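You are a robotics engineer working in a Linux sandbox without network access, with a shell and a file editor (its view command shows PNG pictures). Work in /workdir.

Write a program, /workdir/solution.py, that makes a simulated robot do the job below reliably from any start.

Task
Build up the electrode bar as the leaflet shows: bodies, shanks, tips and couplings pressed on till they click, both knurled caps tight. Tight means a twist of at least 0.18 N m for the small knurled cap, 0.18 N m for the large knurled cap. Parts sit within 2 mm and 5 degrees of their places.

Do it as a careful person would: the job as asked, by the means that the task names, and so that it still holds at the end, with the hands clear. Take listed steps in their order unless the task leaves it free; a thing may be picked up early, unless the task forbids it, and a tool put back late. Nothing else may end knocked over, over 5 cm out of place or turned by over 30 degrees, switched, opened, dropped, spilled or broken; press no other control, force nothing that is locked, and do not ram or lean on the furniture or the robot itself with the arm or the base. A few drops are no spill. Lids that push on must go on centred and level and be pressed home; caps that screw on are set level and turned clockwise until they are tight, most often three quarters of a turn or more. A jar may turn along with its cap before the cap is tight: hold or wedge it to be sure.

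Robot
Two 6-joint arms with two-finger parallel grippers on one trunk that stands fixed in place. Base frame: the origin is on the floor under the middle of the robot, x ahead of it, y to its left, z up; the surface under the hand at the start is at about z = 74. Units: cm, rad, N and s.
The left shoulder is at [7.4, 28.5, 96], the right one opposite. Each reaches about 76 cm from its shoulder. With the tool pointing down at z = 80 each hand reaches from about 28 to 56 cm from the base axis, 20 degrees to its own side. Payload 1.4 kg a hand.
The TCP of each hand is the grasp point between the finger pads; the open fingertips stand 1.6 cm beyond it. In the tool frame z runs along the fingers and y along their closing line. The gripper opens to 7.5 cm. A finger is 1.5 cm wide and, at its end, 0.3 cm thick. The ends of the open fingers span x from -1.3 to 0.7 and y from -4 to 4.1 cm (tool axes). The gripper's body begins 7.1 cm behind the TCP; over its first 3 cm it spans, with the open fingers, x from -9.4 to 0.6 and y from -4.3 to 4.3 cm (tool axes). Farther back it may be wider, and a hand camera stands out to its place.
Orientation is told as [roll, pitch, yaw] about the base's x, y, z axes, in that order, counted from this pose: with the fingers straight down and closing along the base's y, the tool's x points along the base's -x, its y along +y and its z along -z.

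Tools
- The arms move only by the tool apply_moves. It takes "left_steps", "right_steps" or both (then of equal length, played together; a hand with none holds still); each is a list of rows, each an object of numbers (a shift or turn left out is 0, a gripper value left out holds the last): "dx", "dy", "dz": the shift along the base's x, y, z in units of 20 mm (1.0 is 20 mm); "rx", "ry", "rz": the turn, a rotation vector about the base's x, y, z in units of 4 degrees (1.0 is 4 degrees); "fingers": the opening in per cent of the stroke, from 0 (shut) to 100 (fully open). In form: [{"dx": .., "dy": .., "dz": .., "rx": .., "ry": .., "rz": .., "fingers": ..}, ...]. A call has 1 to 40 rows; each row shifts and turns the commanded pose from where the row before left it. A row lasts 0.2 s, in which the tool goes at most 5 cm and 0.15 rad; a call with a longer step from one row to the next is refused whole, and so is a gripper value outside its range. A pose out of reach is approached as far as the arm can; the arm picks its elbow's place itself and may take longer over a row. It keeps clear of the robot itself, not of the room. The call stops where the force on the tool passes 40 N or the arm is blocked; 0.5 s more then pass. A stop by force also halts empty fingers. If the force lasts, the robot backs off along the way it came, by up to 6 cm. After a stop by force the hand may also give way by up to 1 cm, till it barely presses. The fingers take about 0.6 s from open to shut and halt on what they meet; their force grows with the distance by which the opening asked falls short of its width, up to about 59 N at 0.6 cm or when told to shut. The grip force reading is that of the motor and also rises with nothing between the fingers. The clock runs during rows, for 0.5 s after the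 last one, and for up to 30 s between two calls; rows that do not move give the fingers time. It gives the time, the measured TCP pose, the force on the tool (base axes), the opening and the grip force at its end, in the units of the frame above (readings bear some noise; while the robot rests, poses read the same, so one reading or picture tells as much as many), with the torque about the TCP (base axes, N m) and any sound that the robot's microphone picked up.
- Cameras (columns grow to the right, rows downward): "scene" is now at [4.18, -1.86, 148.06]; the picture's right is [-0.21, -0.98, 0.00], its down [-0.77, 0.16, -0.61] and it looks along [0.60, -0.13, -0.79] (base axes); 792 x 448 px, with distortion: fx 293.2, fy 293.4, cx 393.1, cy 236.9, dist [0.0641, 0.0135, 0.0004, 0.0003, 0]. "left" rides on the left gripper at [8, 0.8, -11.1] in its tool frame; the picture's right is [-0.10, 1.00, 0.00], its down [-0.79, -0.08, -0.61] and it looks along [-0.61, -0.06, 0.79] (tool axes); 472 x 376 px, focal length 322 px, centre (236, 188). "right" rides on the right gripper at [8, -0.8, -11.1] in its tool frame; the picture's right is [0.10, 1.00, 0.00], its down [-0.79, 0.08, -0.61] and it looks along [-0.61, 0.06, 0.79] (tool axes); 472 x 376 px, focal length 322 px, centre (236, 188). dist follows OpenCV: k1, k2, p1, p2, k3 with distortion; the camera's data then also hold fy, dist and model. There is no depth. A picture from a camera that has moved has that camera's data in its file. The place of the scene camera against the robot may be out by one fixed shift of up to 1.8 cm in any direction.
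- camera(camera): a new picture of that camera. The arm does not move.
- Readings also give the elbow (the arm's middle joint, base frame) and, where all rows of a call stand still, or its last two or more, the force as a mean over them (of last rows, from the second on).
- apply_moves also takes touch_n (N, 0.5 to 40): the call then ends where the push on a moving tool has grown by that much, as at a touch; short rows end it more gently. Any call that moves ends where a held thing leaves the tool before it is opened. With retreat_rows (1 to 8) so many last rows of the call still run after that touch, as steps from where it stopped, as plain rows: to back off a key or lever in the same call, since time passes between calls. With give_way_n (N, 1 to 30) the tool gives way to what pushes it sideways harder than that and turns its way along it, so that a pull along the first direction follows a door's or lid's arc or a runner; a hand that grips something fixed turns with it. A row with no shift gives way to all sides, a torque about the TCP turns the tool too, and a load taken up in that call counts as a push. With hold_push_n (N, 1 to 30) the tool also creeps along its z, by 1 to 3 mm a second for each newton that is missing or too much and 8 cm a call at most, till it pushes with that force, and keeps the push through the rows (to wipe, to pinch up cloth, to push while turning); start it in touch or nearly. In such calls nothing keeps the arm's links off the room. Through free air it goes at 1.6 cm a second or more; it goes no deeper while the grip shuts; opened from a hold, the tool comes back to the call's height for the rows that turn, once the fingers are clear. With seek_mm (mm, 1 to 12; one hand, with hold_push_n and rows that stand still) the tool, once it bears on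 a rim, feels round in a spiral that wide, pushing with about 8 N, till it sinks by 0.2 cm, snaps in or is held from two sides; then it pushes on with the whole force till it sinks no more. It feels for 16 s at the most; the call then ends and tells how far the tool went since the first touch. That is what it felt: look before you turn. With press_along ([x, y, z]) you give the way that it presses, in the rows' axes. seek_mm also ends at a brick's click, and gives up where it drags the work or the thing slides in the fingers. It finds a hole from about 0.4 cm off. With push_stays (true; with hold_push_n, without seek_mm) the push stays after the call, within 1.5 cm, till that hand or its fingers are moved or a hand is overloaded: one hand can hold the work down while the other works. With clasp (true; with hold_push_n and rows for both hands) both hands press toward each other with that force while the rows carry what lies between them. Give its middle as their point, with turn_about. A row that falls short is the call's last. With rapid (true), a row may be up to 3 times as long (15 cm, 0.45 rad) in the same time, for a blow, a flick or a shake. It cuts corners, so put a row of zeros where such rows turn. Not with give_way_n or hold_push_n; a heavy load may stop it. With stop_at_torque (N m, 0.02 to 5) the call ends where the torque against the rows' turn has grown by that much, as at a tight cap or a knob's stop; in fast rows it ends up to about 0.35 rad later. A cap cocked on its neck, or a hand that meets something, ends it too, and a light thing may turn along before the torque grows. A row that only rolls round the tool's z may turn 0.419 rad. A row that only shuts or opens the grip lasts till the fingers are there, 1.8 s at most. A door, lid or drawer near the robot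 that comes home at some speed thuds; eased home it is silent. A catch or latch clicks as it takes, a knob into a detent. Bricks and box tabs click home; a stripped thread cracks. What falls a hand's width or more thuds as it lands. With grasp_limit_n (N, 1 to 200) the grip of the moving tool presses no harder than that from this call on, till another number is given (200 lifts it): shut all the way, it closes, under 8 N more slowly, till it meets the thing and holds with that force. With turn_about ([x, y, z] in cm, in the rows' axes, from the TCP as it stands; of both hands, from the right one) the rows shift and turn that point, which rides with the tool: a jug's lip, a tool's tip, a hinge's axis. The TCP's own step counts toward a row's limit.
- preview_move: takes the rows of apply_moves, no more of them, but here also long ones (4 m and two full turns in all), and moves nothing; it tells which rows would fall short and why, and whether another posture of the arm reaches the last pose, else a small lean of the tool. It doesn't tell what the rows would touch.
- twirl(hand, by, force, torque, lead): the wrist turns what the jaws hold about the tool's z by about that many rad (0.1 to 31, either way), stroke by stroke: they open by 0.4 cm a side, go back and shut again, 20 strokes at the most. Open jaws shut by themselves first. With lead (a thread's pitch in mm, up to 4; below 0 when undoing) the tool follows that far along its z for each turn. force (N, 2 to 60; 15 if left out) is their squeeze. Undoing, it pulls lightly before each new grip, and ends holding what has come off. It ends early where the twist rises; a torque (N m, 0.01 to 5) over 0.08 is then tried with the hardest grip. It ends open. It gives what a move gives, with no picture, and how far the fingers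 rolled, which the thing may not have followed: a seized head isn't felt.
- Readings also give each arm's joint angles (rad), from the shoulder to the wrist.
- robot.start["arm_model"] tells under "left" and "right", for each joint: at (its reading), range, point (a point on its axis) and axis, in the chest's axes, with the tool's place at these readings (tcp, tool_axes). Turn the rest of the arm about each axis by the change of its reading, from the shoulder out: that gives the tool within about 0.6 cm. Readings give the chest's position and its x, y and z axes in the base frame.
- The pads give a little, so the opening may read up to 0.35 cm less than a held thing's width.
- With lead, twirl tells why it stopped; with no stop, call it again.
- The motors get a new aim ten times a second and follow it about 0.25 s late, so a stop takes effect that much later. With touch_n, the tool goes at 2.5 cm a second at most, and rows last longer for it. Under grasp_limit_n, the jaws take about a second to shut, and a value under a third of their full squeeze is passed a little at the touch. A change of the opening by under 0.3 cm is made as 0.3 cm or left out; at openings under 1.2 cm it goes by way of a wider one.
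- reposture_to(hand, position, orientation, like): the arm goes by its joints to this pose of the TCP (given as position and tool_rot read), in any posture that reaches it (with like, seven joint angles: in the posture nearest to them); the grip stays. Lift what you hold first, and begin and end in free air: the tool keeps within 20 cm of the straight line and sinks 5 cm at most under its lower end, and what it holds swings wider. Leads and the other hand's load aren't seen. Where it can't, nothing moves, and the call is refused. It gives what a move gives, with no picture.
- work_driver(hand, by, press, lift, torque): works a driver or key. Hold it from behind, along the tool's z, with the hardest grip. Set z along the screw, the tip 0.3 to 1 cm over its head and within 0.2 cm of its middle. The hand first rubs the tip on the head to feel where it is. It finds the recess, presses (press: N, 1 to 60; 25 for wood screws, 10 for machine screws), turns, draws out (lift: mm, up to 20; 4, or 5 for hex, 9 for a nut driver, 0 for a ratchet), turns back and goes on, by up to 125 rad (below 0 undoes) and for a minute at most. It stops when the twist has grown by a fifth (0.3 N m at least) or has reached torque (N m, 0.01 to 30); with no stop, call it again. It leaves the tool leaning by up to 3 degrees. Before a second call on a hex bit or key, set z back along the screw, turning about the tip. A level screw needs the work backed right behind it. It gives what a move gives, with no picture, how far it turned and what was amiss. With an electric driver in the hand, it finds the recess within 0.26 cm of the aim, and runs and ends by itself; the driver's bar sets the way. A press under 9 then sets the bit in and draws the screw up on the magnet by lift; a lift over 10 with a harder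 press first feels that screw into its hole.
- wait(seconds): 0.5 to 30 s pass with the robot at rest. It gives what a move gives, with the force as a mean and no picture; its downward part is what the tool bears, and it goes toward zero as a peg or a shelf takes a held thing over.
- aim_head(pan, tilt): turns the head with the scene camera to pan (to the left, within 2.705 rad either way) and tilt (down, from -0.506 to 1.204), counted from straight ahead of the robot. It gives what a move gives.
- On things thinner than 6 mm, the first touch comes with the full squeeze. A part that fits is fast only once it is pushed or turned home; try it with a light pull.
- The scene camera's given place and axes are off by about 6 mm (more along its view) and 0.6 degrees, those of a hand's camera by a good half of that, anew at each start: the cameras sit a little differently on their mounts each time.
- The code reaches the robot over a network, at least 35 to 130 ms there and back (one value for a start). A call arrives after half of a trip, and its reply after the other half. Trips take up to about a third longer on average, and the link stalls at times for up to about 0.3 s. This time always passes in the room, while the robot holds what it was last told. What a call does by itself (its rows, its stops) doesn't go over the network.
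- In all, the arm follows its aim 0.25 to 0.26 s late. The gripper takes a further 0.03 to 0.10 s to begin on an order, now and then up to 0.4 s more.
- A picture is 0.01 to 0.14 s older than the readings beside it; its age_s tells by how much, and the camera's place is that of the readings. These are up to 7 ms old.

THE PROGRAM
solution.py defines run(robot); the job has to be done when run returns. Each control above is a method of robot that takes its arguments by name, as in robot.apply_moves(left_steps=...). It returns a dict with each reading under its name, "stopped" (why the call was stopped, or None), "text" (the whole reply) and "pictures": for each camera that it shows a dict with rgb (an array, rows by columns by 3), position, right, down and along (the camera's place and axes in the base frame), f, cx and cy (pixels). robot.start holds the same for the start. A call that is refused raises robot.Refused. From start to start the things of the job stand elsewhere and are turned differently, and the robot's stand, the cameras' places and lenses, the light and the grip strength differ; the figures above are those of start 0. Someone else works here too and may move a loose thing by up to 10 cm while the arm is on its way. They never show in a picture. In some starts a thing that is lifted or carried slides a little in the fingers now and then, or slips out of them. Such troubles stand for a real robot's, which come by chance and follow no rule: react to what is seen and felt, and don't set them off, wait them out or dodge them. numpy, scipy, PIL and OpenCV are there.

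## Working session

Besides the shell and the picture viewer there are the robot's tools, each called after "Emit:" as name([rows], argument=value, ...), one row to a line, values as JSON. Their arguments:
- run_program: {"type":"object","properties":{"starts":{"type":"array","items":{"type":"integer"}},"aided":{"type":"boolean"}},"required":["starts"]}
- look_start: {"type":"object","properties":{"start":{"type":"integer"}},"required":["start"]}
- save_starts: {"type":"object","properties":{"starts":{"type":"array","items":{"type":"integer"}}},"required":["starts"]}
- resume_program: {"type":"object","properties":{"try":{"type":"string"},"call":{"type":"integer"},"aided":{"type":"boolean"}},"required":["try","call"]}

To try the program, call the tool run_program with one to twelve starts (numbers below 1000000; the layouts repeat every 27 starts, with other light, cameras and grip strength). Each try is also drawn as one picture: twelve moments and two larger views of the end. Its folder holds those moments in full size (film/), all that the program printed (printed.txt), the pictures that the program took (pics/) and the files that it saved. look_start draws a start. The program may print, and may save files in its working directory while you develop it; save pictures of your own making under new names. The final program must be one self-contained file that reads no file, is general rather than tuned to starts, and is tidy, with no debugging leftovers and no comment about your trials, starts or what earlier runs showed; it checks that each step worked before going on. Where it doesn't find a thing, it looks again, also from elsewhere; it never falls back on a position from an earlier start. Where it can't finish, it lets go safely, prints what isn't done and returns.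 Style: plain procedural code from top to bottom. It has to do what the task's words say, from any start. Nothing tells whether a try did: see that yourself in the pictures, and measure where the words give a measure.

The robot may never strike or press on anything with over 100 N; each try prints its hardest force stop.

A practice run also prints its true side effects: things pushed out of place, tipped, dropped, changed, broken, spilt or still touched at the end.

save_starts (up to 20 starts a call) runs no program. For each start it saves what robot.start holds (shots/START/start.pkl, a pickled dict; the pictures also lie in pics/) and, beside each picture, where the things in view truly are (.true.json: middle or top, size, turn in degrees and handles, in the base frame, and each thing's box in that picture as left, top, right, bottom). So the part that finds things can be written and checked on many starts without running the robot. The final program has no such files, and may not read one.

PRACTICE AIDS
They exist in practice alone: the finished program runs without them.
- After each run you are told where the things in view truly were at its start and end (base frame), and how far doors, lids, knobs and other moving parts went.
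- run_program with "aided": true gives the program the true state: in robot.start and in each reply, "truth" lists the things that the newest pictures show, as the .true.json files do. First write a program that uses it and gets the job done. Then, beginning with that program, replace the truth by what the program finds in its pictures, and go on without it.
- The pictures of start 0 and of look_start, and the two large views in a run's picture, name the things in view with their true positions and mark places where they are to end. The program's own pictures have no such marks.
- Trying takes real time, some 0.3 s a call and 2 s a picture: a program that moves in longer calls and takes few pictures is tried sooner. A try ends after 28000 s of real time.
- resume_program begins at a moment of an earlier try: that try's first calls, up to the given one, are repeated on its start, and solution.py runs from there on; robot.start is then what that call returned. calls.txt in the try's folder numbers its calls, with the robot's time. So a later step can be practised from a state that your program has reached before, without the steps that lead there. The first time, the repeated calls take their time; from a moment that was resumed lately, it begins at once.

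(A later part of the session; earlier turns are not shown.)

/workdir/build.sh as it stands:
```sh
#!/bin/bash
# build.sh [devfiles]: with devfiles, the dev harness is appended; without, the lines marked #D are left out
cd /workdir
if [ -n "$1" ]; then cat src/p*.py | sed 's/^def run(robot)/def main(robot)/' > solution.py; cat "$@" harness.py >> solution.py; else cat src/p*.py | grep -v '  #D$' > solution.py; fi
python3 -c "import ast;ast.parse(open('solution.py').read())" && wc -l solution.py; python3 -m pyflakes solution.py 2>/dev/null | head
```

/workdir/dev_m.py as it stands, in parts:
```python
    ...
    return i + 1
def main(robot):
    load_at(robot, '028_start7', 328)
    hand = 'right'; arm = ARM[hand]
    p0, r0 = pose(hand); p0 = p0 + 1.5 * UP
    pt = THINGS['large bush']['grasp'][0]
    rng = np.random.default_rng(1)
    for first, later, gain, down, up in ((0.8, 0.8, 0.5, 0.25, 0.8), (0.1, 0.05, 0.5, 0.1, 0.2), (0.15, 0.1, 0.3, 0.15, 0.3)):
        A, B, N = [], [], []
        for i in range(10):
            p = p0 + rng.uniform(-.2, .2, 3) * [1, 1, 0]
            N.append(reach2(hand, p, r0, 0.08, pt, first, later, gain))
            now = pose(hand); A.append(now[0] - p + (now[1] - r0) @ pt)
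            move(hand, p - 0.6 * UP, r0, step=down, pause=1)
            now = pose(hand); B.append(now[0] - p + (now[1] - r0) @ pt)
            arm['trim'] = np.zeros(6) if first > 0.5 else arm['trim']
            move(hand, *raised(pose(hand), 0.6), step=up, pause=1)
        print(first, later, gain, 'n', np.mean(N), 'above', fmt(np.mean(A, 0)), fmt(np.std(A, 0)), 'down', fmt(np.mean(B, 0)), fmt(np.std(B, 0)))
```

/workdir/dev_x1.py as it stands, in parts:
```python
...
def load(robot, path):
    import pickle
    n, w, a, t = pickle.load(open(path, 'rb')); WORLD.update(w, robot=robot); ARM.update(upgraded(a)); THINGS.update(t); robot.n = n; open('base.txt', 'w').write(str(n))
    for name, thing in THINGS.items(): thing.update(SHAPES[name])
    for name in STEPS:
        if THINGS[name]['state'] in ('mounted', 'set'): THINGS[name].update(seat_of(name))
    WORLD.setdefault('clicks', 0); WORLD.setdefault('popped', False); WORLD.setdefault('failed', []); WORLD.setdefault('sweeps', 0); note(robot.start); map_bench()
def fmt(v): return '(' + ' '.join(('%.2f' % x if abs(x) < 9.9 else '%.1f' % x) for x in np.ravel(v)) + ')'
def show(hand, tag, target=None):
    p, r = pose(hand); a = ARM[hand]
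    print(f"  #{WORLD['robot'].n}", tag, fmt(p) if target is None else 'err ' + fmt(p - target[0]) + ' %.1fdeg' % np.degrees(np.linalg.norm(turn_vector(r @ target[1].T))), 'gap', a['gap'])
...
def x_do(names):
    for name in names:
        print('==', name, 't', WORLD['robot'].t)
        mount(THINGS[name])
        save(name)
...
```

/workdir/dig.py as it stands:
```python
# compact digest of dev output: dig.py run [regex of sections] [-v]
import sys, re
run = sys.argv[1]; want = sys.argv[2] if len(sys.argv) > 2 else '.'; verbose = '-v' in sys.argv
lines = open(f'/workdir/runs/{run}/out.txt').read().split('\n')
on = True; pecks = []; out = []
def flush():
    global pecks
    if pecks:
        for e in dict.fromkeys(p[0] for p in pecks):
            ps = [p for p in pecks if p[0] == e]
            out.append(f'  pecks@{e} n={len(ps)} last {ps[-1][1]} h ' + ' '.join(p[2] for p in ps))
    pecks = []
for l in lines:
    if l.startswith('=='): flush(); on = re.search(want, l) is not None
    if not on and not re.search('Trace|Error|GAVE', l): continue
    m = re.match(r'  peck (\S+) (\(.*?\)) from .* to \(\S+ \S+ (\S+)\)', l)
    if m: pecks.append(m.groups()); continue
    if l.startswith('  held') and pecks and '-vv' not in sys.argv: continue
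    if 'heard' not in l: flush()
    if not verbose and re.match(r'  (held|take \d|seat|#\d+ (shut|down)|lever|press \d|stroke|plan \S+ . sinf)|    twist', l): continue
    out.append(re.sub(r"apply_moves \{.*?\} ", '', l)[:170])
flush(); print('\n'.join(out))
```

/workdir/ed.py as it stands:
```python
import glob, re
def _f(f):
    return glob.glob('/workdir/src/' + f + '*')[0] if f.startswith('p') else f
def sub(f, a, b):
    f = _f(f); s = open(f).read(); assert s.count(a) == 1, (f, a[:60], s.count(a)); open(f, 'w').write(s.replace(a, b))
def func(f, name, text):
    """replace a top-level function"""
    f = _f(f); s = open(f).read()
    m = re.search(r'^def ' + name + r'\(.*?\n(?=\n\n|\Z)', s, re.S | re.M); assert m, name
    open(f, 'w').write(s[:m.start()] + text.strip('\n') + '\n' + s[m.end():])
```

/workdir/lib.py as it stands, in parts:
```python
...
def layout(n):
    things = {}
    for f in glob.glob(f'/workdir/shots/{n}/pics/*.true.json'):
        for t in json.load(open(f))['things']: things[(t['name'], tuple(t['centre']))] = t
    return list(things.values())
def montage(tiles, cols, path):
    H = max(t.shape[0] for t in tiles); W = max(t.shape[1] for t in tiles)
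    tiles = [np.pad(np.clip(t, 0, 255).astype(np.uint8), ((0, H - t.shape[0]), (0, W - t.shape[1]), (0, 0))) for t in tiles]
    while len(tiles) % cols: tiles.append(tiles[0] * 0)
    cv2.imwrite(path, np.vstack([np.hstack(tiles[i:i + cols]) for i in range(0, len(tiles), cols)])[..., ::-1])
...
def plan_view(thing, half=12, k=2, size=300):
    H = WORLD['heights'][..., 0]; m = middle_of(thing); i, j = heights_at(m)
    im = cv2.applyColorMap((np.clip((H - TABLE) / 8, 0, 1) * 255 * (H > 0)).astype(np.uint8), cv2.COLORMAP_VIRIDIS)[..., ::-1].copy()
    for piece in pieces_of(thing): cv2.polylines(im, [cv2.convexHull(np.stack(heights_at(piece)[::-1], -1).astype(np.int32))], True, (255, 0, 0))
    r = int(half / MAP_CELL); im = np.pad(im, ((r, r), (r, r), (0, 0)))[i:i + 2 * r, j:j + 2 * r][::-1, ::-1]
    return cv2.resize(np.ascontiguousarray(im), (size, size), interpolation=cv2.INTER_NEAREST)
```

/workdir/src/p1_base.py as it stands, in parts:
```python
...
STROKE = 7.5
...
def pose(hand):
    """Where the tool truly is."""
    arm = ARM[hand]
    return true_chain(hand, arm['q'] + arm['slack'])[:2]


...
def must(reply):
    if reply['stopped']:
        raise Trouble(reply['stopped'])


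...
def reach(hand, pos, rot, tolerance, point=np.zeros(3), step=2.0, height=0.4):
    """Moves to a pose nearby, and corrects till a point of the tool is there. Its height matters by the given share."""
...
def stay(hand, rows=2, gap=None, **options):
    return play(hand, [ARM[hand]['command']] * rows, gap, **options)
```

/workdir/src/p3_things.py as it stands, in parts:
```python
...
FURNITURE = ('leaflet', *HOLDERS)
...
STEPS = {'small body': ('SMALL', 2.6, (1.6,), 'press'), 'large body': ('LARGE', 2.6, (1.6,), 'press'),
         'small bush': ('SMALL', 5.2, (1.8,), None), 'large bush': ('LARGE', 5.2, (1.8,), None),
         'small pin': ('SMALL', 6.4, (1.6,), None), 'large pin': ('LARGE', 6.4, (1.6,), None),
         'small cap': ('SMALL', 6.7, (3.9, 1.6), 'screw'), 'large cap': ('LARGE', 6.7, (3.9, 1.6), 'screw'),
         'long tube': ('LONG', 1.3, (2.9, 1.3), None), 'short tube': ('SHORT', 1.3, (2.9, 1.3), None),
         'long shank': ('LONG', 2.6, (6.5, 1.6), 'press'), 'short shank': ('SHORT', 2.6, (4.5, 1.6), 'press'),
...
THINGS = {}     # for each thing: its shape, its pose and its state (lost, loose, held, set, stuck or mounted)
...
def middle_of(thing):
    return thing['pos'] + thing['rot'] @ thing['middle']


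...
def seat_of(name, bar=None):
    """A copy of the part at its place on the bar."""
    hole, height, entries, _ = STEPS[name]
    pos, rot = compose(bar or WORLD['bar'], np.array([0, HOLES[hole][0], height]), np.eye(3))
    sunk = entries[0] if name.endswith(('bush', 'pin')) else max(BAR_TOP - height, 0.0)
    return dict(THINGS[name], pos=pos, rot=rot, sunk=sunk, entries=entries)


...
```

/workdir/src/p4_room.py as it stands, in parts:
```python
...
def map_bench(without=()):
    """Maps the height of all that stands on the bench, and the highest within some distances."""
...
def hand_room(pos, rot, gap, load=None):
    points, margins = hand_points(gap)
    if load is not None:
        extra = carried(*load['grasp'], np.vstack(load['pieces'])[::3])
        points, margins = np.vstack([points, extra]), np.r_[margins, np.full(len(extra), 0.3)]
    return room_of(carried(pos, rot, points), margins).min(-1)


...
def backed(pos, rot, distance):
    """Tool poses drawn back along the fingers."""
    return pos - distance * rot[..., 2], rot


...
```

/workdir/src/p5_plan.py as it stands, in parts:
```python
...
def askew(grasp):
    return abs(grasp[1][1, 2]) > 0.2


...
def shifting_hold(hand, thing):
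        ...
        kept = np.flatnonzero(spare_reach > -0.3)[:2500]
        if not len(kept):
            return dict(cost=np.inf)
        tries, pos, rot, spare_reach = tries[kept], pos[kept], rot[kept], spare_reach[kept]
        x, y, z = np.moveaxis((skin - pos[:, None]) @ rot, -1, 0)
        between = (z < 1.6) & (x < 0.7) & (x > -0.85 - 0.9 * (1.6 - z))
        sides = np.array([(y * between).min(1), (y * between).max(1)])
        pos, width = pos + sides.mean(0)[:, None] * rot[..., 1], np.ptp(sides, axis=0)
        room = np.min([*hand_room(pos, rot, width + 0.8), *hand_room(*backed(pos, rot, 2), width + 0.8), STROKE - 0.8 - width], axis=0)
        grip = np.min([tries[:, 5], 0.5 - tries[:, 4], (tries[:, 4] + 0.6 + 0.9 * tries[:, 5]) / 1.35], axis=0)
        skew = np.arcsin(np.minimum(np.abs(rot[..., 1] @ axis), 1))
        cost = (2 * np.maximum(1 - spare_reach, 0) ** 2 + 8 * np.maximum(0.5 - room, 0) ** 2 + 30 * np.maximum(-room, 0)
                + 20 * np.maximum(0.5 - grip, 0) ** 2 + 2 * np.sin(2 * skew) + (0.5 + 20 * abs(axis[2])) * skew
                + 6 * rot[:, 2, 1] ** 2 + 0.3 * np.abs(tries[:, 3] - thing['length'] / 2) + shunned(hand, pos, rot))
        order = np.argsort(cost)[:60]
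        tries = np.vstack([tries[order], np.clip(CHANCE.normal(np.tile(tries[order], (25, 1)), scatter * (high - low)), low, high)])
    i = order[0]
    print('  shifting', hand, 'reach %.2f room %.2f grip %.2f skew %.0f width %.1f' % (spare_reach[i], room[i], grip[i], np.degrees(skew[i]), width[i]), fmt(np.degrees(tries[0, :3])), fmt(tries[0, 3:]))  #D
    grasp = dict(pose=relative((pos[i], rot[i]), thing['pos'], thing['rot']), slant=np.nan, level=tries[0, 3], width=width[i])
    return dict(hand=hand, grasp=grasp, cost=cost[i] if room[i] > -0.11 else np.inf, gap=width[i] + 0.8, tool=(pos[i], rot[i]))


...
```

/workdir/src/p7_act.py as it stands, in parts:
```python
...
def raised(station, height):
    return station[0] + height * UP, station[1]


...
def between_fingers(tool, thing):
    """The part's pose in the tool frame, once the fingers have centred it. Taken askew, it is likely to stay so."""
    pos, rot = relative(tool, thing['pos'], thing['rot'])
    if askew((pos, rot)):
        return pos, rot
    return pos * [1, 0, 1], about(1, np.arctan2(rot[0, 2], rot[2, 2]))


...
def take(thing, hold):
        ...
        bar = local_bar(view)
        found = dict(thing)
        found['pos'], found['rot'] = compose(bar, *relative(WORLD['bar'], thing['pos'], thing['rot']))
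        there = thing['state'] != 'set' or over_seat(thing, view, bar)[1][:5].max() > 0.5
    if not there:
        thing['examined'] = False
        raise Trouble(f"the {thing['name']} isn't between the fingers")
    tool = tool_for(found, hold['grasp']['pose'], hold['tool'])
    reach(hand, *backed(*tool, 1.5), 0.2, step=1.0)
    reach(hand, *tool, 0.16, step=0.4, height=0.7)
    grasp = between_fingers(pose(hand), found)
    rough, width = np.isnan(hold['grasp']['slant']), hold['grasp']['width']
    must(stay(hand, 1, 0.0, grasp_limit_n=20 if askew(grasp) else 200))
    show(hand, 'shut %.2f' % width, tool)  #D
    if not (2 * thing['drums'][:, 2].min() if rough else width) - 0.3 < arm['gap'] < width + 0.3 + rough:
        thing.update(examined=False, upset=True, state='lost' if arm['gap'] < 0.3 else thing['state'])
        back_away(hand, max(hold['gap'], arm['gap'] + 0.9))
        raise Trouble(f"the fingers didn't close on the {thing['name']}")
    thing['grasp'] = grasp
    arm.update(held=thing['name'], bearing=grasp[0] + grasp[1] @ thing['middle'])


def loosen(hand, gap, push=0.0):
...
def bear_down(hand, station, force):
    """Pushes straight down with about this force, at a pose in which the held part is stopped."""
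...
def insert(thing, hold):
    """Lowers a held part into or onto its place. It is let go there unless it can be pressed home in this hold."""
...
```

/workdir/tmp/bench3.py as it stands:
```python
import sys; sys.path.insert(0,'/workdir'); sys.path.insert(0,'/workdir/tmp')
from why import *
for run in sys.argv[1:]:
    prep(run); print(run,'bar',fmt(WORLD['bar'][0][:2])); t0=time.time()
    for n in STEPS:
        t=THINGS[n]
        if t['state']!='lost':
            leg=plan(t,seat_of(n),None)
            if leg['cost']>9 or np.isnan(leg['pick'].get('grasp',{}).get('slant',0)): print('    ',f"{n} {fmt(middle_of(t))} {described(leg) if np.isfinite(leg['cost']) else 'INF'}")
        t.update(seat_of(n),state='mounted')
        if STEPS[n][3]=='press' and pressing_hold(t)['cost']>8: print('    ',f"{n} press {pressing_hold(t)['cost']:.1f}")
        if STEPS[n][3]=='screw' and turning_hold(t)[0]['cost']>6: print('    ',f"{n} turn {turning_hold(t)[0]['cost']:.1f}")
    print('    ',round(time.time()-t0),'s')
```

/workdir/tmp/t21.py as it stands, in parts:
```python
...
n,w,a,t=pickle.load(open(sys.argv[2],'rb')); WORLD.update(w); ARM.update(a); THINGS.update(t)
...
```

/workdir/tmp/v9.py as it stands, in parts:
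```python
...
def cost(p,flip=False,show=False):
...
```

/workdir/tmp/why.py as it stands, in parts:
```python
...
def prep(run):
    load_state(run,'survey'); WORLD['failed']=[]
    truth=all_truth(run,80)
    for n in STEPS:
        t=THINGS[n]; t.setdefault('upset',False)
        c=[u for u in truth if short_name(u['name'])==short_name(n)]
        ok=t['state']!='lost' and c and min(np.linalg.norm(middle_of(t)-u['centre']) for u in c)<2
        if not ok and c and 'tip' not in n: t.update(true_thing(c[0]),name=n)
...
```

```bash
cd /workdir && sed -n 120,175p lib.py; cat tmp/why.py | head -30; ls runs | grep 033; python3 tmp/bench3.py 033_start7 033_start9 2>&1 | cut -c1-200
```

```text
    views = []
    for i, (name, k, r) in enumerate(R[1:n + 1], 1):
        note(r)
        if name != 'camera' or k['camera'] == 'scene': continue
        v = make_view(k['camera'], r['pictures'][k['camera']]); v['raw'] = r['pictures'][k['camera']]['rgb']; v['n'] = i; views.append(v)
    truth = {}
    for name, k, r in R[:n + 1]:
        for t in r.get('truth') or []: truth[(t['name'], tuple(np.round(np.array(t['centre']) / 2)))] = t
    return views, list(truth.values())
class Replay:
    """feeds recorded replies back"""
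    def __init__(s, run): s.R = records(run); s.start = s.R[0][2]; s.n = 0; s.truth = None; s.t = 0
    def __getattr__(s, name):
        def g(**k):
            s.n += 1; assert s.R[s.n][0] == name, (s.n, name, s.R[s.n][0]); return s.R[s.n][2]
        return g
def all_truth(run, upto=None):
    truth = {}
    for name, k, r in records(run)[:upto]:
        for t in r.get('truth') or []: truth.setdefault((t['name'], tuple(np.round(np.array(t['centre']) / 3)) if 'tip' in t['name'] else 0), t)
    return list(truth.values())
def load_state(run, tag):
    n, w, a, t = pickle.load(open(f'/workdir/runs/{run}/state_{tag.replace(" ", "_")}.pkl', 'rb'))
    WORLD.clear(); ARM.clear(); THINGS.clear(); WORLD.update(w, robot=_R); ARM.update(upgraded(a)); THINGS.update(t)
    for name, x in THINGS.items(): x.update(SHAPES[name])
    map_bench(); return n
def plan_view(thing, half=12, k=2, size=300):
    H = WORLD['heights'][..., 0]; m = middle_of(thing); i, j = heights_at(m)
    im = cv2.applyColorMap((np.clip((H - TABLE) / 8, 0, 1) * 255 * (H > 0)).astype(np.uint8), cv2.COLORMAP_VIRIDIS)[..., ::-1].copy()
    for piece in pieces_of(thing): cv2.polylines(im, [cv2.convexHull(np.stack(heights_at(piece)[::-1], -1).astype(np.int32))], True, (255, 0, 0))
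    r = int(half / MAP_CELL); im = np.pad(im, ((r, r), (r, r), (0, 0)))[i:i + 2 * r, j:j + 2 * r][::-1, ::-1]
    return cv2.resize(np.ascontiguousarray(im), (size, size), interpolation=cv2.INTER_NEAREST)
import sys; sys.path.insert(0,'/workdir')
from lib import *
import time
def prep(run):
    load_state(run,'survey'); WORLD['failed']=[]
    truth=all_truth(run,80)
    for n in STEPS:
        t=THINGS[n]; t.setdefault('upset',False)
        c=[u for u in truth if short_name(u['name'])==short_name(n)]
        ok=t['state']!='lost' and c and min(np.linalg.norm(middle_of(t)-u['centre']) for u in c)<2
        if not ok and c and 'tip' not in n: t.update(true_thing(c[0]),name=n)
def why(t):
    map_bench([t['name']]); G=grasps_of(t); out=[]
    for hand in ARM:
        frames = axis_frame(t['rot'][:, 2])[None,None,None] @ about(2, ALL_ROUND)
        shift, spin = (np.array(column)[:, None] for column in zip(*(inverted(*g['pose']) for g in G)))
        pos, rot = compose((t['pos'][None,None,None], frames), shift, spin)
        pos=pos.reshape(-1,3); rot=rot.reshape(-1,3,3)
        ok=(rot[:,2,2]<-0.3)&(np.abs(rot[:,2,1])<0.6); pos,rot=pos[ok],rot[ok]
        usual=(rot[:,2,2]<-0.5)&(np.abs(rot[:,2,1])<0.4)
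        e=ease(hand,pos,rot); e2=ease(hand,pos+lift_of(t)*UP,rot)
        gap=max(2*grip_drum(t)[2]+0.7,1.3)
        th,be=hand_room(pos,rot,gap)
        r=(e>0)&(e2>-.1)
        f=lambda m,v: '%.2f'%v[m].max() if m.any() else '-'
        out.append(f"{hand[0]}: ease {f(usual,e)} reach n={(usual&r).sum()} bench {f(usual&r,be)} things|bench {f(usual&r&(be>0),th)} | ease|room {f(usual&(be>0)&(th>0),e)} wide {f((be>0)&(th>0),e)}")
    return out
if __name__=='__main__':
  tiles=[]
  for run in sys.argv[1:]:
033_start0
033_start12
033_start13
033_start14
033_start15
033_start16
033_start17
033_start2
033_start4
033_start6
033_start7
033_start9
033_start7 bar (53.0 4.10)
  shifting left reach -0.06 room 0.02 grip 0.25 skew 47 width 2.7 (-34.1 41.3 29.7) (5.23 0.25 0.28)
     short shank (74.7 35.9 75.1) 10.0 l snan l5.2 c10.0 yaw-58 -> l s0 l4.5 cinf yaw-1 
     10 s
033_start9 bar (53.0 4.23)
  shifting left reach 0.44 room 0.20 grip 0.31 skew 7 width 2.3 (-65.4 53.2 13.5) (3.62 0.19 0.32)
  shifting right reach 0.41 room 0.22 grip 0.36 skew 42 width 3.0 (63.0 53.2 -13.9) (5.15 0.14 0.36)
     short shank (67.8 2.16 75.1) 3.2 l snan l3.6 c3.2 yaw-83 -> l s0 l4.5 cinf yaw0 
  shifting left reach 0.52 room 0.23 grip 0.43 skew 2 width 2.0 (-79.0 52.7 1.68) (2.16 0.02 0.43)
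  shifting right reach -0.13 room 0.02 grip 0.33 skew 18 width 1.9 (-55.8 -6.55 32.2) (4.30 -0.30 0.33)
     red coupling (61.9 7.17 75.0) 9.3 l s138 l3.0 c3.2 yaw-77 -> l s138 l3.0 c1.3 yaw-90 (45.0 -18.0 75.0)
     13 s
```

```bash
cd /workdir && cat > tmp/pv.py <<'E'
import sys; sys.path.insert(0,'/workdir'); sys.path.insert(0,'/workdir/tmp')
from why import *
tiles=[]
for run,n in (('033_start7','short shank'),('033_start9','short shank')):
    prep(run); t=THINGS[n]
    for m in STEPS:
        if m==n: break
        THINGS[m].update(seat_of(m),state='mounted')
    map_bench([n]); tiles.append(plan_view(t,14,size=420)); print(run,fmt(middle_of(t)),fmt(t['rot'][:,2]), [ (k,fmt(THINGS[k]['pos'])) for k in FURNITURE])
montage(tiles,2,'tmp/m.png')
E
python3 tmp/pv.py; python3 dig.py 033_start9 "short shank" -v | cut -c1-200 | head -40
```

```text
033_start7 (74.7 35.9 75.1) (-0.04 -1.00 0.00) [('leaflet', '(78.0 3.60 87.1)'), ('white holder', '(59.8 -28.2 75.3)'), ('black holder', '(61.6 36.2 75.4)')]
033_start9 (67.8 2.16 75.1) (-0.29 0.96 0.00) [('leaflet', '(79.8 5.72 87.1)'), ('white holder', '(59.3 -23.9 75.3)'), ('black holder', '(59.1 35.5 75.4)')]
left 4 (-0.13 0.17 -0.14 -1.98 0.49 0.24) (-1.07 0.07 0.26) (7.93 0.36 -11.1)
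right 4 (-0.21 0.17 0.44 1.84 -2.35 2.61) (1.24 -0.75 0.22) (8.02 -0.78 -10.9)
bar (53.0 4.23 74.0) (0.00 0.00 0.24) lost []
== short shank t 1244.1
  examine (68.0 2.21 75.1) fit 0.80 seen 0.90 lead 0.16 T[0.21 0.41 -0.03 t90/90] #807
  shifting left reach 0.55 room 0.14 grip 0.33 skew 2 width 1.7 (-73.4 52.6 18.3) (5.24 0.16 0.33)
  shifting right reach 0.41 room 0.24 grip 0.30 skew 41 width 3.2 (61.7 53.6 -13.1) (4.88 0.20 0.30)
  plan 3.5 l snan l5.2 c3.5 yaw-96 -> l s0 l4.5 cinf yaw0 
  take 1.00 0.80 (-0.26 -0.20 0.07) T[-0.05 0.22 0.04 t91/90] #813
  #822 shut 1.74 err (0.59 -0.17 0.76) 1.5deg gap 1.2
   !! #823 t=1285.5 ['stopped in row 5 (left hand): the held thing left the tool; the commanded pose is now the measured one']
  TROUBLE stopped in row 5 (left hand): the held thing left the tool; the commanded pose is now the measured one 823
  examine (71.2 2.09 75.1) fit 0.84 seen 0.46 lead 0.20 T[0.17 0.39 -0.03 t90/90] #830
  shifting left reach 0.24 room 0.02 grip 0.18 skew 12 width 2.1 (-74.5 51.6 37.4) (1.19 0.32 0.18)
  shifting right reach 0.19 room 0.05 grip 0.15 skew 17 width 2.5 (70.4 52.9 -28.4) (2.73 0.35 0.15)
  plan 8.1 r snan l2.7 c8.1 yaw103 -> l s0 l4.5 cinf yaw0 
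  take 0.92 0.84 (-0.21 -0.12 0.16) T[-0.05 0.27 0.13 t90/90] #833
  #837 shut 2.45 err (0.00 0.24 0.38) 0.5deg gap 2.1
   !! #838 t=1314.9 ['stopped in row 3 (right hand): the held thing left the tool; the commanded pose is now the measured one']
  TROUBLE stopped in row 3 (right hand): the held thing left the tool; the commanded pose is now the measured one 838
  examine (71.6 2.26 75.1) fit 0.89 seen 0.41 lead 0.21 T[0.19 0.26 -0.02 t90/90] #849
  shifting left reach 0.30 room 0.03 grip 0.15 skew 17 width 2.1 (-69.5 51.2 38.3) (0.95 0.34 0.15)
  shifting right reach 0.40 room 0.00 grip 0.20 skew 2 width 1.6 (85.7 51.5 -37.8) (0.50 0.30 0.26)
  plan 9.3 l snan l1.0 c9.3 yaw-107 -> l s0 l4.5 cinf yaw0 
  take 0.97 0.94 (-0.42 0.37 0.20) T[-0.23 0.63 0.18 t90/90] #853
   !! #857 t=1359.7 ['stopped in row 1 (left hand): the held thing left the tool; the commanded pose is now the measured one']
  TROUBLE stopped in row 1 (left hand): the held thing left the tool; the commanded pose is now the measured one 857
  shifting left reach 0.10 room 0.00 grip 0.15 skew 36 width 2.3 (217.8 -19.0 40.1) (5.26 -0.53 0.15)
  shifting right reach 0.38 room 0.01 grip 0.21 skew 0 width 1.6 (87.8 49.2 -38.9) (0.53 0.28 0.21)
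  plan 9.4 r snan l0.5 c9.4 yaw124 -> l s0 l4.5 cinf yaw0 
   !! #858 t=1362.1 ['stopped in row 1 (left hand): the held thing left the tool; the commanded pose is now the measured one']
  TROUBLE stopped in row 1 (left hand): the held thing left the tool; the commanded pose is now the measured one 858
  shifting left reach 0.24 room -0.00 grip 0.13 skew 0 width 1.4 (88.1 0.72 -45.8) (5.26 0.36 0.13)
  shifting right reach 0.41 room 0.03 grip 0.18 skew 0 width 1.6 (87.9 49.7 -39.6) (0.79 0.32 0.19)
  plan 9.4 r snan l0.8 c9.4 yaw125 -> l s0 l4.5 cinf yaw0 
  take 0.84 0.55 (-0.12 0.88 0.02) T[-0.24 1.24 -0.00 t90/90] #863
  #872 shut 1.57 err (-0.71 -0.15 -0.13) 0.2deg gap 0.0
  TROUBLE the fingers didn't close on the short shank 875
  resync (-0.08 -1.11 3.05 -2.61 -0.12 -0.09)
  examine (71.9 2.32 75.1) fit 0.87 seen 0.47 lead 0.23 T[0.26 0.22 -0.03 t90/90] #923
```

View /workdir/tmp/m.png

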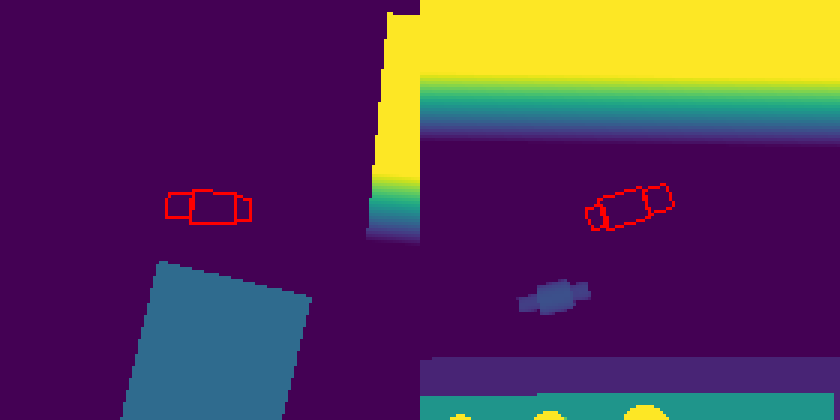

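```bash
cd /workdir && python3 - <<'E'
from ed import *
sub('p5', '''        room = np.min([*hand_room(pos, rot, width + 0.8), *hand_room(*backed(pos, rot, 2), width + 0.8), STROKE - 0.8 - width], axis=0)
''', '''        room = np.min([hand_room(pos, rot, width + 0.8)[0], *hand_room(*backed(pos, rot, 2), width + 0.8), STROKE - 0.8 - width], axis=0)
        bench = hand_room(pos, rot, width)[1] + 0.1
''')
sub('p5', '''        cost = (2 * np.maximum(1 - spare_reach, 0) ** 2 + 8 * np.maximum(0.5 - room, 0) ** 2 + 30 * np.maximum(-room, 0)
                + 20 * np.maximum(0.5 - grip, 0) ** 2''', '''        cost = (2 * np.maximum(1 - spare_reach, 0) ** 2 + 8 * np.maximum(0.5 - room, 0) ** 2
                + 30 * np.maximum(-np.array([room, bench, spare_reach - 0.3]), 0).sum(0)
                + 20 * np.maximum(0.6 - grip, 0) ** 2''')
sub('p5', "'reach %.2f room %.2f grip %.2f skew %.0f width %.1f' % (spare_reach[i], room[i], grip[i]", "'cost %.1f reach %.2f room %.2f bench %.2f grip %.2f skew %.0f width %.1f' % (cost[i], spare_reach[i], room[i], bench[i], grip[i]")
E
python3 tmp/bench3.py 033_start7 033_start9 2>&1 | cut -c1-200; cat runs/033_start7/saved.txt | tail -8; cat runs/033_start9/saved.txt | tail -8
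```

```text
033_start7 bar (53.0 4.10)
  shifting left cost 23.0 reach 0.27 room -0.25 bench 0.39 grip 0.18 skew 29 width 2.2 (-52.3 28.9 40.8) (5.26 0.31 0.18)
     short shank (74.7 35.9 75.1) INF
     11 s
033_start9 bar (53.0 4.23)
  shifting left cost 1.9 reach 0.71 room 0.59 bench 0.04 grip 0.46 skew 3 width 2.2 (-69.8 49.5 24.8) (2.74 0.04 0.46)
  shifting right cost 4.0 reach 0.57 room 0.83 bench 0.01 grip 0.51 skew 24 width 2.5 (80.5 51.7 -26.8) (4.70 -0.01 0.53)
     short shank (67.8 2.16 75.1) 1.9 l snan l2.7 c1.9 yaw-96 -> l s0 l4.5 cinf yaw0 
  shifting left cost 1.0 reach 0.60 room 0.50 bench 0.05 grip 0.47 skew 1 width 2.0 (-77.8 53.3 0.07) (1.44 -0.34 0.47)
  shifting right cost 6.2 reach 0.43 room 0.04 bench 0.10 grip 0.54 skew 15 width 1.8 (-58.2 -7.80 34.9) (4.44 -0.04 0.57)
     red coupling (61.9 7.17 75.0) 1.0 l snan l1.4 c1.0 yaw-78 -> l s138 l3.0 c1.3 yaw-90 (45.0 -18.0 75.0)
     15 s
large cap 801
long tube set 829
long tube 830
short tube set 880
short tube 881
long shank set 929
long shank 944
end 968
large cap 688
long tube set 719
long tube 720
short tube set 747
short tube 748
long shank set 786
long shank 803
end 986
```

```bash
cd /workdir && ls shots | tr '\n' ' '; python3 - <<'E'
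from lib import *
import os
rows=[]
for n in sorted(map(int,os.listdir('shots'))):
    L=layout(n)
    bar=[t for t in L if 'bar' in t['name']]
    for t in L:
        c=np.array(t['centre']); d=np.hypot(c[0]-6,abs(c[1])-30)
        if d>60 and 'leaflet' not in t['name']: rows.append((round(d,1),n,t['name'],c.round(1),t['yaw'],t['tilt']))
for r in sorted(rows,key=lambda r:-r[0]): print(r)
E
```

```text
0 1 10 11 12 13 14 15 16 17 18 19 2 27 28 3 4 5 54 6 7 8 9 (np.float64(70.4), 9, 'large insulating bush', array([ 75.5, -18.8,  75.4]), -5.0, 0)
(np.float64(69.1), 8, 'domed welding tip', array([74.8, 24. , 75.1]), -99.0, 0)
(np.float64(68.5), 7, 'short copper shank', array([74.2, 35.9, 75.1]), -1.0, 90)
(np.float64(67.9), 9, 'short copper shank', array([67.8,  1.8, 75.1]), 17.0, 90)
(np.float64(66.6), 1, 'domed welding tip', array([70. , 11.4, 75.1]), 151.0, 0)
(np.float64(66.6), 28, 'domed welding tip', array([70. , 11.4, 75.1]), 151.0, 0)
(np.float64(66.0), 15, 'large ceramic pin', array([67.1, -5.1, 76.1]), 26.0, 0)
(np.float64(65.9), 16, 'blue water coupling', array([66.5,  3.8, 75. ]), -174.0, 90)
(np.float64(64.1), 15, 'large knurled cap', array([ 70.1, -28.5,  75.4]), -3.0, 0)
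(np.float64(63.9), 4, 'small ceramic pin', array([ 69.5, -22.9,  76.1]), 94.0, 0)
(np.float64(63.2), 8, 'red water coupling', array([65.5, -8.6, 75. ]), -130.0, 90)
(np.float64(63.0), 7, 'large ceramic pin', array([64.8,  7.5, 76.1]), -39.0, 0)
(np.float64(62.6), 3, 'large ceramic pin', array([ 68.6, -32. ,  76.1]), -53.0, 0)
(np.float64(62.1), 15, 'short copper shank', array([66.5, 15.8, 75.1]), -29.0, 90)
(np.float64(62.0), 9, 'domed welding tip', array([67. , 18.9, 75.1]), -113.0, 0)
(np.float64(62.0), 18, 'large knurled cap', array([62.4,  4.3, 75.4]), -180.0, 0)
(np.float64(61.8), 3, 'domed welding tip', array([64.4, -9.9, 75.1]), 137.0, 0)
(np.float64(61.7), 14, 'large electrode body', array([ 65.2, -12.5,  75.7]), -159.0, 90)
(np.float64(61.7), 19, 'small electrode body', array([60.9,  1.9, 75.3]), 50.0, 90)
(np.float64(61.4), 13, 'small knurled cap', array([60.8, -2.2, 75.4]), -66.0, 0)
(np.float64(61.3), 8, 'large ceramic pin', array([ 66. , -17.5,  76.1]), -155.0, 0)
(np.float64(61.0), 19, 'large insulating bush', array([62.6, -7.2, 75.4]), -160.0, 0)
(np.float64(60.9), 5, 'small knurled cap', array([62.4, -6.9, 75.4]), -81.0, 0)
(np.float64(60.7), 14, 'red water coupling', array([61.4,  5.2, 75. ]), 63.0, 90)
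(np.float64(60.6), 0, 'small insulating bush', array([61.5, -5.6, 75.4]), 77.0, 0)
(np.float64(60.6), 27, 'small insulating bush', array([61.5, -5.6, 75.4]), 77.0, 0)
(np.float64(60.6), 54, 'small insulating bush', array([61.5, -5.6, 75.4]), 77.0, 0)
(np.float64(60.5), 9, 'red water coupling', array([61.9,  6.9, 75. ]), 103.0, 90)
(np.float64(60.5), 15, 'long copper shank', array([61.8,  6.7, 75.1]), -22.0, 90)
(np.float64(60.4), 5, 'long copper shank', array([60.9,  4.7, 75.1]), -104.0, 90)
(np.float64(60.4), 9, 'small knurled cap', array([62.5, -8.6, 75.4]), 103.0, 0)
(np.float64(60.4), 17, 'domed welding tip', array([60.9, -4.9, 75.1]), -72.0, 0)
(np.float64(60.4), 18, 'small knurled cap', array([60.1, -3.1, 75.4]), 118.0, 0)
(np.float64(60.2), 10, 'red water coupling', array([61.9,  7.6, 75. ]), 79.0, 90)
(np.float64(60.1), 10, 'small ceramic pin', array([ 64.4, -15.7,  76.1]), 10.0, 0)
```

```bash
cd /workdir && python3 - <<'E'
from ed import *
sub('p7', '''    reach(hand, *backed(*tool, 1.5), 0.2, step=1.0)
    reach(hand, *tool, 0.16, step=0.4, height=0.7)
    grasp = between_fingers(pose(hand), found)
    rough, width = np.isnan(hold['grasp']['slant']), hold['grasp']['width']
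    must(stay(hand, 1, 0.0, grasp_limit_n=20 if askew(grasp) else 200))
''', '''    rough, width = np.isnan(hold['grasp']['slant']), hold['grasp']['width']
    on_bench = rough and hand_room(*hold['tool'], width)[1] < 0.15
    reach(hand, *backed(*tool, 1.5), 0.2, step=1.0)
    reach(hand, *raised(tool, 0.4 * on_bench), 0.16, step=0.4, height=0.7)
    if on_bench:
        show(hand, 'over', tool)  #D
        must(bear_down(hand, tool, 2.0))
        show(hand, 'down', tool)  #D
    grasp = between_fingers(pose(hand), found)
    must(stay(hand, 1, 0.0, grasp_limit_n=15 if rough else 200))
''')
sub('p5', "spare_reach - 0.3]", "0.3 * spare_reach - 0.06]")
open('dev_m.py','w').write('''
def main(robot):
    load(robot, '/workdir/runs/033_start9/state_long_shank.pkl')
    x_do(['short shank'])
''')
E
./build.sh dev_x1.py dev_m.py; python3 tmp/bench3.py 033_start7 2>&1 | cut -c1-200; cat harness.py
```

```text
2230 solution.py
033_start7 bar (53.0 4.10)
  shifting left cost 12.1 reach 0.10 room 0.08 bench 0.48 grip 0.19 skew 47 width 2.7 (-33.9 41.1 31.0) (5.25 0.27 0.19)
     short shank (74.7 35.9 75.1) 12.1 l snan l5.2 c12.1 yaw-58 -> l s0 l4.5 cinf yaw-1 
     12 s


def run(robot):
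    import sys, pickle, time, traceback
    np.set_printoptions(precision=2, suppress=True, linewidth=200)
    real = sys.stdout; sys.stdout = open('out.txt', 'w', buffering=1); t0 = time.time()
    f = open('log.pkl', 'wb'); pickle.dump(('start', {}, robot.start), f)
    class Proxy:
        Refused = robot.Refused; start = robot.start; n = 0; truth = robot.start.get('truth'); t = 0
        def __getattr__(s, name):
            def g(**k):
                r = getattr(robot, name)(**k); s.n += 1
                pickle.dump((name, k, r), f); f.flush()
                if r.get('truth'): s.truth = r['truth']
                s.t = r.get('time', s.t)
                ex = [l for l in r['text'].split('\n') if not l.startswith(('time', 'left_', 'right_', 'chest', 'head', 'left joints', 'right joints', 'taken', 'stops so far'))]
                if ex: print(f'   !! #{s.n} t={s.t}', name, {a: b for a, b in k.items() if 'steps' not in a}, ex)
                return r
            return g
    try:
        main(Proxy())
    except Exception:
        print(traceback.format_exc()); print('CRASH', file=real)
    print('real', round(time.time() - t0), 'cpu', round(time.process_time())); sys.stdout = real
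```

Emit:
resume_program(try="033_start9", call=803, aided=true)

```text
start 9: the program ran to its end; ended at 1410 s after 106 calls; force stops 0; side effects: none; picture: runs/034_start9/film.png
truly, at the start (base frame, cm): long water tube middle [53.7, 38.7, 78.5], turned -98.0 degrees; small insulating bush middle [61.9, 13.3, 75.4], turned -124.0 degrees; small ceramic pin middle [37.0, 11.9, 76.1], turned -131.0 degrees; large insulating bush middle [75.5, -18.8, 75.4], turned -5.0 degrees; large ceramic pin middle [63.2, -32.8, 76.1], turned -127.0 degrees; long copper shank middle [43.3, 14.4, 75.1], turned -97.0 degrees; domed welding tip middle [67.0, 18.9, 75.1], turned -113.0 degrees; short copper shank middle [67.8, 1.8, 75.1], turned 17.0 degrees; domed welding tip middle [43.2, 5.8, 75.1], turned -158.0 degrees; small electrode body middle [40.1, -29.5, 75.3], turned -112.0 degrees; small knurled cap middle [62.5, -8.6, 75.4], turned 103.0 degrees; large electrode body middle [44.2, -21.9, 75.7], turned 65.0 degrees; large knurled cap middle [42.2, -10.1, 75.4], turned -169.0 degrees; blue water coupling middle [40.9, 33.3, 75.0], turned -12.0 degrees; red water coupling middle [61.9, 6.9, 75.0], turned 103.0 degrees; black shank holder middle [59.2, 35.0, 75.4], turned -98.0 degrees
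truly, at the end (base frame, cm): large ceramic pin middle [53.0, 0.8, 82.5], turned -177.0 degrees; long copper shank middle [53.0, 13.2, 80.4], turned 167.0 degrees; domed welding tip middle [67.0, 18.9, 75.1], turned -113.0 degrees; short copper shank middle [53.0, -5.2, 79.4], turned 22.0 degrees; domed welding tip middle [43.2, 5.8, 75.1], turned -158.0 degrees; small electrode body middle [53.0, 7.2, 78.8], turned 111.0 degrees; small knurled cap middle [53.0, 7.2, 81.7], turned 156.0 degrees; large electrode body middle [53.0, 0.8, 78.8], turned 180.0 degrees; large knurled cap middle [53.0, 0.8, 81.7], turned 114.0 degrees; blue water coupling middle [40.9, 33.3, 75.0], turned -12.0 degrees; red water coupling middle [61.9, 6.9, 75.0], turned 103.0 degrees; white stem holder middle [59.0, -24.0, 75.3], turned -90.0 degrees; leaflet middle [81.9, 5.3, 87.3], turned -91.0 degrees; black shank holder middle [59.2, 35.0, 75.4], turned -98.0 degrees
```

```bash
cd /workdir && cut -c1-220 runs/034_start9/out.txt | grep -v "peck\|press" | head -40
cat > dev_m.py <<'E'
def main(robot):
    load(robot, '/workdir/runs/033_start7/state_long_shank.pkl')
    x_do(['short shank'])
E
./build.sh dev_x1.py dev_m.py
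```

```text
== short shank t 0
  resync r (-0.07 -0.72 1.66 -1.43 0.48 0.35) (-0.10 -0.77 1.75 -1.35 0.35 0.32) bend 36 807
  examine (67.9 2.12 75.1) fit 0.89 seen 0.76 lead 0.24 T[0.13 0.32 -0.03 t90/90] #810
  shifting left cost 1.7 reach 0.54 room 0.48 bench 0.02 grip 0.51 skew 4 width 2.2 (-69.9 52.4 20.6) (3.20 -0.01 0.53)
  shifting right cost 3.5 reach 0.73 room 1.14 bench 0.02 grip 0.58 skew 1 width 1.6 (-74.9 -2.09 41.8) (0.76 -0.09 0.58)
  plan 1.7 l snan l3.2 c1.7 yaw-94 -> l s0 l4.5 cinf yaw0 
  resync l (0.33 -1.65 2.48 -0.97 0.83 0.11) (0.39 -1.55 2.39 -0.89 0.81 0.10) bend 46 814
  take 0.96 0.95 (-0.23 -0.07 0.03) T[-0.10 0.25 0.01 t93/90] #817
  #821 over err (-0.01 0.14 0.42) 0.2deg gap 3.02
  #822 down err (-0.00 0.19 0.28) 0.4deg gap 3.02
  #823 shut 2.22 err (-0.10 0.18 0.13) 0.3deg gap 2.1
  held 0.83 (-0.05 -0.01 -0.04) 0.4deg T[-0.07 0.26 0.16 t93/90] #825
  plan 4.2 l sinf l0.0 c1.6 yaw-94 -> l sinf l0.0 c0.7 yaw-60 (45.0 -18.0 75.1)
  held 0.87 (0.00 -0.00 0.02) 0.2deg T[0.06 0.06 0.17 t90/86] #828
  #830 down err (0.22 -0.41 0.21) 1.0deg gap 2.1
  examine (45.2 -18.3 75.1) fit 1.00 seen 1.00 lead 0.37 T[-0.03 0.08 -0.03 t90/90] #837
  plan 1.7 r s-40 l3.7 c1.2 yaw-60 -> r s-40 l3.7 c0.5 yaw-80 
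  take 0.93 0.96 (-0.06 -0.00 -0.01) T[-0.10 0.07 -0.04 t92/90] #842
  #847 shut 2.14 err (0.06 -0.02 -0.01) 0.2deg gap 2.08
  held 0.93 (-0.07 -0.00 0.19) -0.5deg T[0.10 -0.13 -0.01 t92/90] #849
  plan 0.5 r sinf l0.0 c0.8 yaw-61 -> r sinf l0.0 c0.5 yaw-80 
  seat (-0.01 0.21 0.11) (-0.16 -0.20)
  held 0.95 (0.03 0.01 -0.04) -0.7deg T[0.04 0.35 0.04 t1/2] #852
  held 0.85 (0.02 -0.00 -0.02) 0.0deg T[0.08 0.22 0.14 t1/3] #859
  held 0.85 (0.02 -0.00 -0.03) -0.1deg T[0.01 0.23 0.02 t1/3] #868
  held 0.95 (-0.15 0.01 0.13) 1.0deg T[0.08 0.23 -0.15 t2/3] #879
  in (-0.05 0.16 0.97) F (-4.40 -2.70 4.40)
  left T[0.01 0.23 -0.12 t0/0]
  resync r (0.38 0.45 -2.19 1.75 0.07 0.06) (0.38 0.45 -2.18 1.73 0.07 0.06) bend 47 893
  over (0.55 0.63 0.79 0.76 0.46 0.42 0.40 0.45) 1.00 (-0.01 0.06 0.05) T[0.01 0.23 -0.12 t0/0] #896
  #902 shut 2.14 err (-0.02 0.03 0.04) 0.2deg gap 2.1
  lever 4.0 reach 52.8
   !! #905 t=1405.2 apply_moves {} ['heard: snap']
  left T[0.01 0.23 -0.02 t0/0]
real 195 cpu 10
2229 solution.py
```

Emit:
resume_program(try="033_start7", call=944, aided=true)

```text
start 7: the program ran to its end; ended at 2281 s after 594 calls; force stops 1, the hardest at 40 N; side effects: none; picture: runs/035_start7/film.png
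truly, at the start (base frame, cm): small insulating bush middle [58.4, -17.8, 75.4], turned 75.0 degrees; small ceramic pin middle [54.3, -30.4, 77.1], turned 95.0 degrees; large insulating bush middle [47.2, -26.6, 75.4], turned 92.0 degrees; large ceramic pin middle [64.8, 7.5, 76.1], turned -39.0 degrees; long copper shank middle [42.9, 41.1, 75.1], turned 103.0 degrees; domed welding tip middle [46.9, 30.4, 75.1], turned 24.0 degrees; short copper shank middle [74.2, 35.9, 75.1], turned -1.0 degrees; domed welding tip middle [37.7, 9.2, 75.1], turned -7.0 degrees; small electrode body middle [53.5, -22.4, 75.3], turned 1.0 degrees; small knurled cap middle [39.8, 14.3, 75.4], turned 36.0 degrees; large electrode body middle [59.0, 6.6, 75.7], turned -77.0 degrees; large knurled cap middle [39.6, 1.4, 75.4], turned -134.0 degrees; blue water coupling middle [39.2, 25.6, 75.0], turned -140.0 degrees; red water coupling middle [45.8, 17.4, 75.0], turned -118.0 degrees; white stem holder middle [60.2, -28.1, 75.3], turned -72.0 degrees; black shank holder middle [61.2, 36.0, 75.4], turned -102.0 degrees
truly, at the end (base frame, cm): short water tube middle [53.0, -5.2, 78.2], turned -104.0 degrees; long copper shank middle [53.0, 13.2, 80.4], turned 87.0 degrees; domed welding tip middle [46.9, 30.4, 75.1], turned 24.0 degrees; short copper shank middle [91.2, 43.2, 75.1], turned 23.0 degrees; domed welding tip middle [37.7, 9.2, 75.1], turned -7.0 degrees; small electrode body middle [53.0, 7.2, 78.8], turned 150.0 degrees; small knurled cap middle [53.0, 7.2, 81.7], turned -15.0 degrees; large electrode body middle [53.0, 0.8, 78.8], turned 16.0 degrees; large knurled cap middle [53.0, 0.8, 81.7], turned 162.0 degrees; blue water coupling middle [39.2, 25.6, 75.0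], turned -140.0 degrees; red water coupling middle [45.8, 17.4, 75.0], turned -118.0 degrees; white stem holder middle [60.2, -28.1, 75.3], turned -72.0 degrees
CRASH
```

```bash
cd /workdir && cut -c1-220 runs/035_start7/out.txt | grep -v "peck\|press" | head -24; tail -16 runs/035_start7/out.txt | cut -c1-200
```

```text
== short shank t 0
  examine (74.3 35.7 75.1) fit 0.87 seen 0.65 lead 0.23 T[0.06 -0.20 -0.04 t90/90] #949
  shifting left cost 10.7 reach 0.07 room 0.08 bench 0.36 grip 0.31 skew 51 width 2.8 (-29.0 41.0 29.7) (5.25 0.19 0.33)
  plan 10.7 l snan l5.2 c10.7 yaw-52 -> l s0 l4.5 cinf yaw-1 
  take 1.00 0.94 (0.31 0.23 -0.21) T[0.36 0.03 -0.25 t90/90] #953
  #962 shut 2.85 err (-0.47 0.03 -0.92) 1.2deg gap 0.0
  TROUBLE the fingers didn't close on the short shank 965
  examine (74.9 35.7 75.1) fit 0.80 seen 0.84 lead 0.10 T[-0.01 -0.26 -0.03 t90/90] #972
  shifting left cost 16.6 reach -0.16 room 0.04 bench 0.36 grip 0.25 skew 38 width 2.5 (-43.5 43.4 28.2) (5.26 0.12 0.25)
  plan 16.6 l snan l5.3 c16.6 yaw-68 -> l s0 l4.5 cinf yaw-1 
  take 1.00 0.99 (0.40 0.29 -0.24) T[0.39 0.03 -0.27 t91/90] #976
  #989 shut 2.49 err (-0.36 0.04 -0.94) 0.6deg gap 0.0
   !! #992 t=1574.4 apply_moves {} ['stopped in row 5 (left hand): the arm was blocked (hand on something outside); the commanded pose is now the measured one']
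  TROUBLE the fingers didn't close on the short shank 992
  resync l (-0.15 -2.84 9.02 -5.81 -1.15 0.09) (-0.15 -2.79 8.92 -5.76 -1.15 0.09) bend 34 995
  resync l (-0.17 0.36 -1.91 1.47 -0.88 -0.07) (-0.17 0.36 -1.91 1.47 -0.88 -0.07) bend 52 1000
  resync l (0.08 -0.27 0.16 0.24 0.20 0.82) (0.08 -0.27 0.16 0.24 0.20 0.82) bend 63 1031
  resync l (-0.06 0.38 0.14 -0.11 -0.05 -0.89) (-0.10 0.40 0.12 -0.11 -0.05 -0.94) bend 87 1036
  resync r (0.70 -0.52 0.45 -0.39 0.22 1.54) (0.70 -0.52 0.41 -0.36 0.23 1.55) bend 104 1040
  resync r (0.08 -0.34 -0.72 1.23 0.21 0.18) (0.07 -0.32 -0.73 1.22 0.21 0.17) bend 85 1057
  resync r (-0.42 0.10 0.88 -1.31 -0.28 -0.87) (-0.36 0.07 1.05 -1.35 -0.30 -0.95) bend 67 1062
  resync r (0.18 0.23 -0.56 0.78 -0.08 0.85) (0.17 0.22 -0.54 0.77 -0.08 0.84) bend 64 1067
  resync r (-0.64 0.41 0.34 -0.49 -0.14 -0.94) (-0.64 0.40 0.33 -0.47 -0.14 -0.94) bend 111 1075
  TROUBLE the short shank is nowhere to be seen 1078
  File "solution.py", line 2181, in x_do
    mount(THINGS[name])
    ~~~~~^^^^^^^^^^^^^^
  File "solution.py", line 2058, in mount
    raise troubles[-1]
  File "solution.py", line 2049, in mount
    step(thing)
    ~~~~^^^^^^^
  File "solution.py", line 2007, in advance
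    find_again(thing)
    ~~~~~~~~~~^^^^^^^
  File "solution.py", line 1663, in find_again
    raise Trouble(f"the {thing['name']} is nowhere to be seen")
<run_path>.Trouble: the short shank is nowhere to be seen

real 846 cpu 18
```

```bash
cd /workdir && cat tmp/jt.py | head -30; cat calls.py
```

```text
import sys; sys.path.insert(0,'/workdir')
from lib import *
def trace(run,n0,n1):
    view,f=load_snap(run,n0); h=view['name']; R=records(run); cmd=ARM[h]['command']
    print('q',fmt(np.degrees(ARM[h]['q'])),'cmd-q',fmt(np.degrees(inverse(h,*cmd)-ARM[h]['q'])))
    for i in range(n0+1,n1+1):
        name,k,r=R[i]
        if name!='apply_moves': continue
        for row in k[h+'_steps']:
            cmd=(cmd[0]+2*np.array([row['dx'],row['dy'],row['dz']]),turn(np.radians(4*np.array([row['rx'],row['ry'],row['rz']])))@cmd[1])
        q0=ARM[h]['q']; note(r); q=ARM[h]['q']
        print(i,'dq',fmt(np.degrees(q-q0)),'cmd-q',fmt(np.degrees(inverse(h,*cmd)-q)),'cmd-pos',fmt(cmd[0]-ARM[h]['read'][0]),'bend %.0f'%np.degrees(q[2]-FOREARM_BEND),fmt(pose(h)[0]), r['stopped'] or '')
trace('033_start9',813,822); trace('033_start7',950,954); trace('033_start9',926,930)
import sys; sys.path.insert(0,'/workdir')
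from lib import *
run,a,b=sys.argv[1],int(sys.argv[2]),int(sys.argv[3])
R=records(run); base=int(open(f'/workdir/runs/{run}/base.txt').read()) if os.path.exists(f'/workdir/runs/{run}/base.txt') else 0
for i in range(a,b+1):
    n,k,r=R[i-base]
    h=[a for a in k if 'steps' in a]
    if not h: print(i,n,k); continue
    s=h[0][:-6]; rows=k[h[0]]
    print(i,s[0],len(rows),fmt([2*sum(x[d] for x in rows) for d in ('dx','dy','dz')]),fmt(r[s+'_position']),fmt(np.degrees(r[s+'_tool_rot'])),'F',fmt(r[s+'_force']),'M',fmt(r[s+'_moment']),r[s+'_finger_gap'],(r['stopped'] or '')[:30])
```

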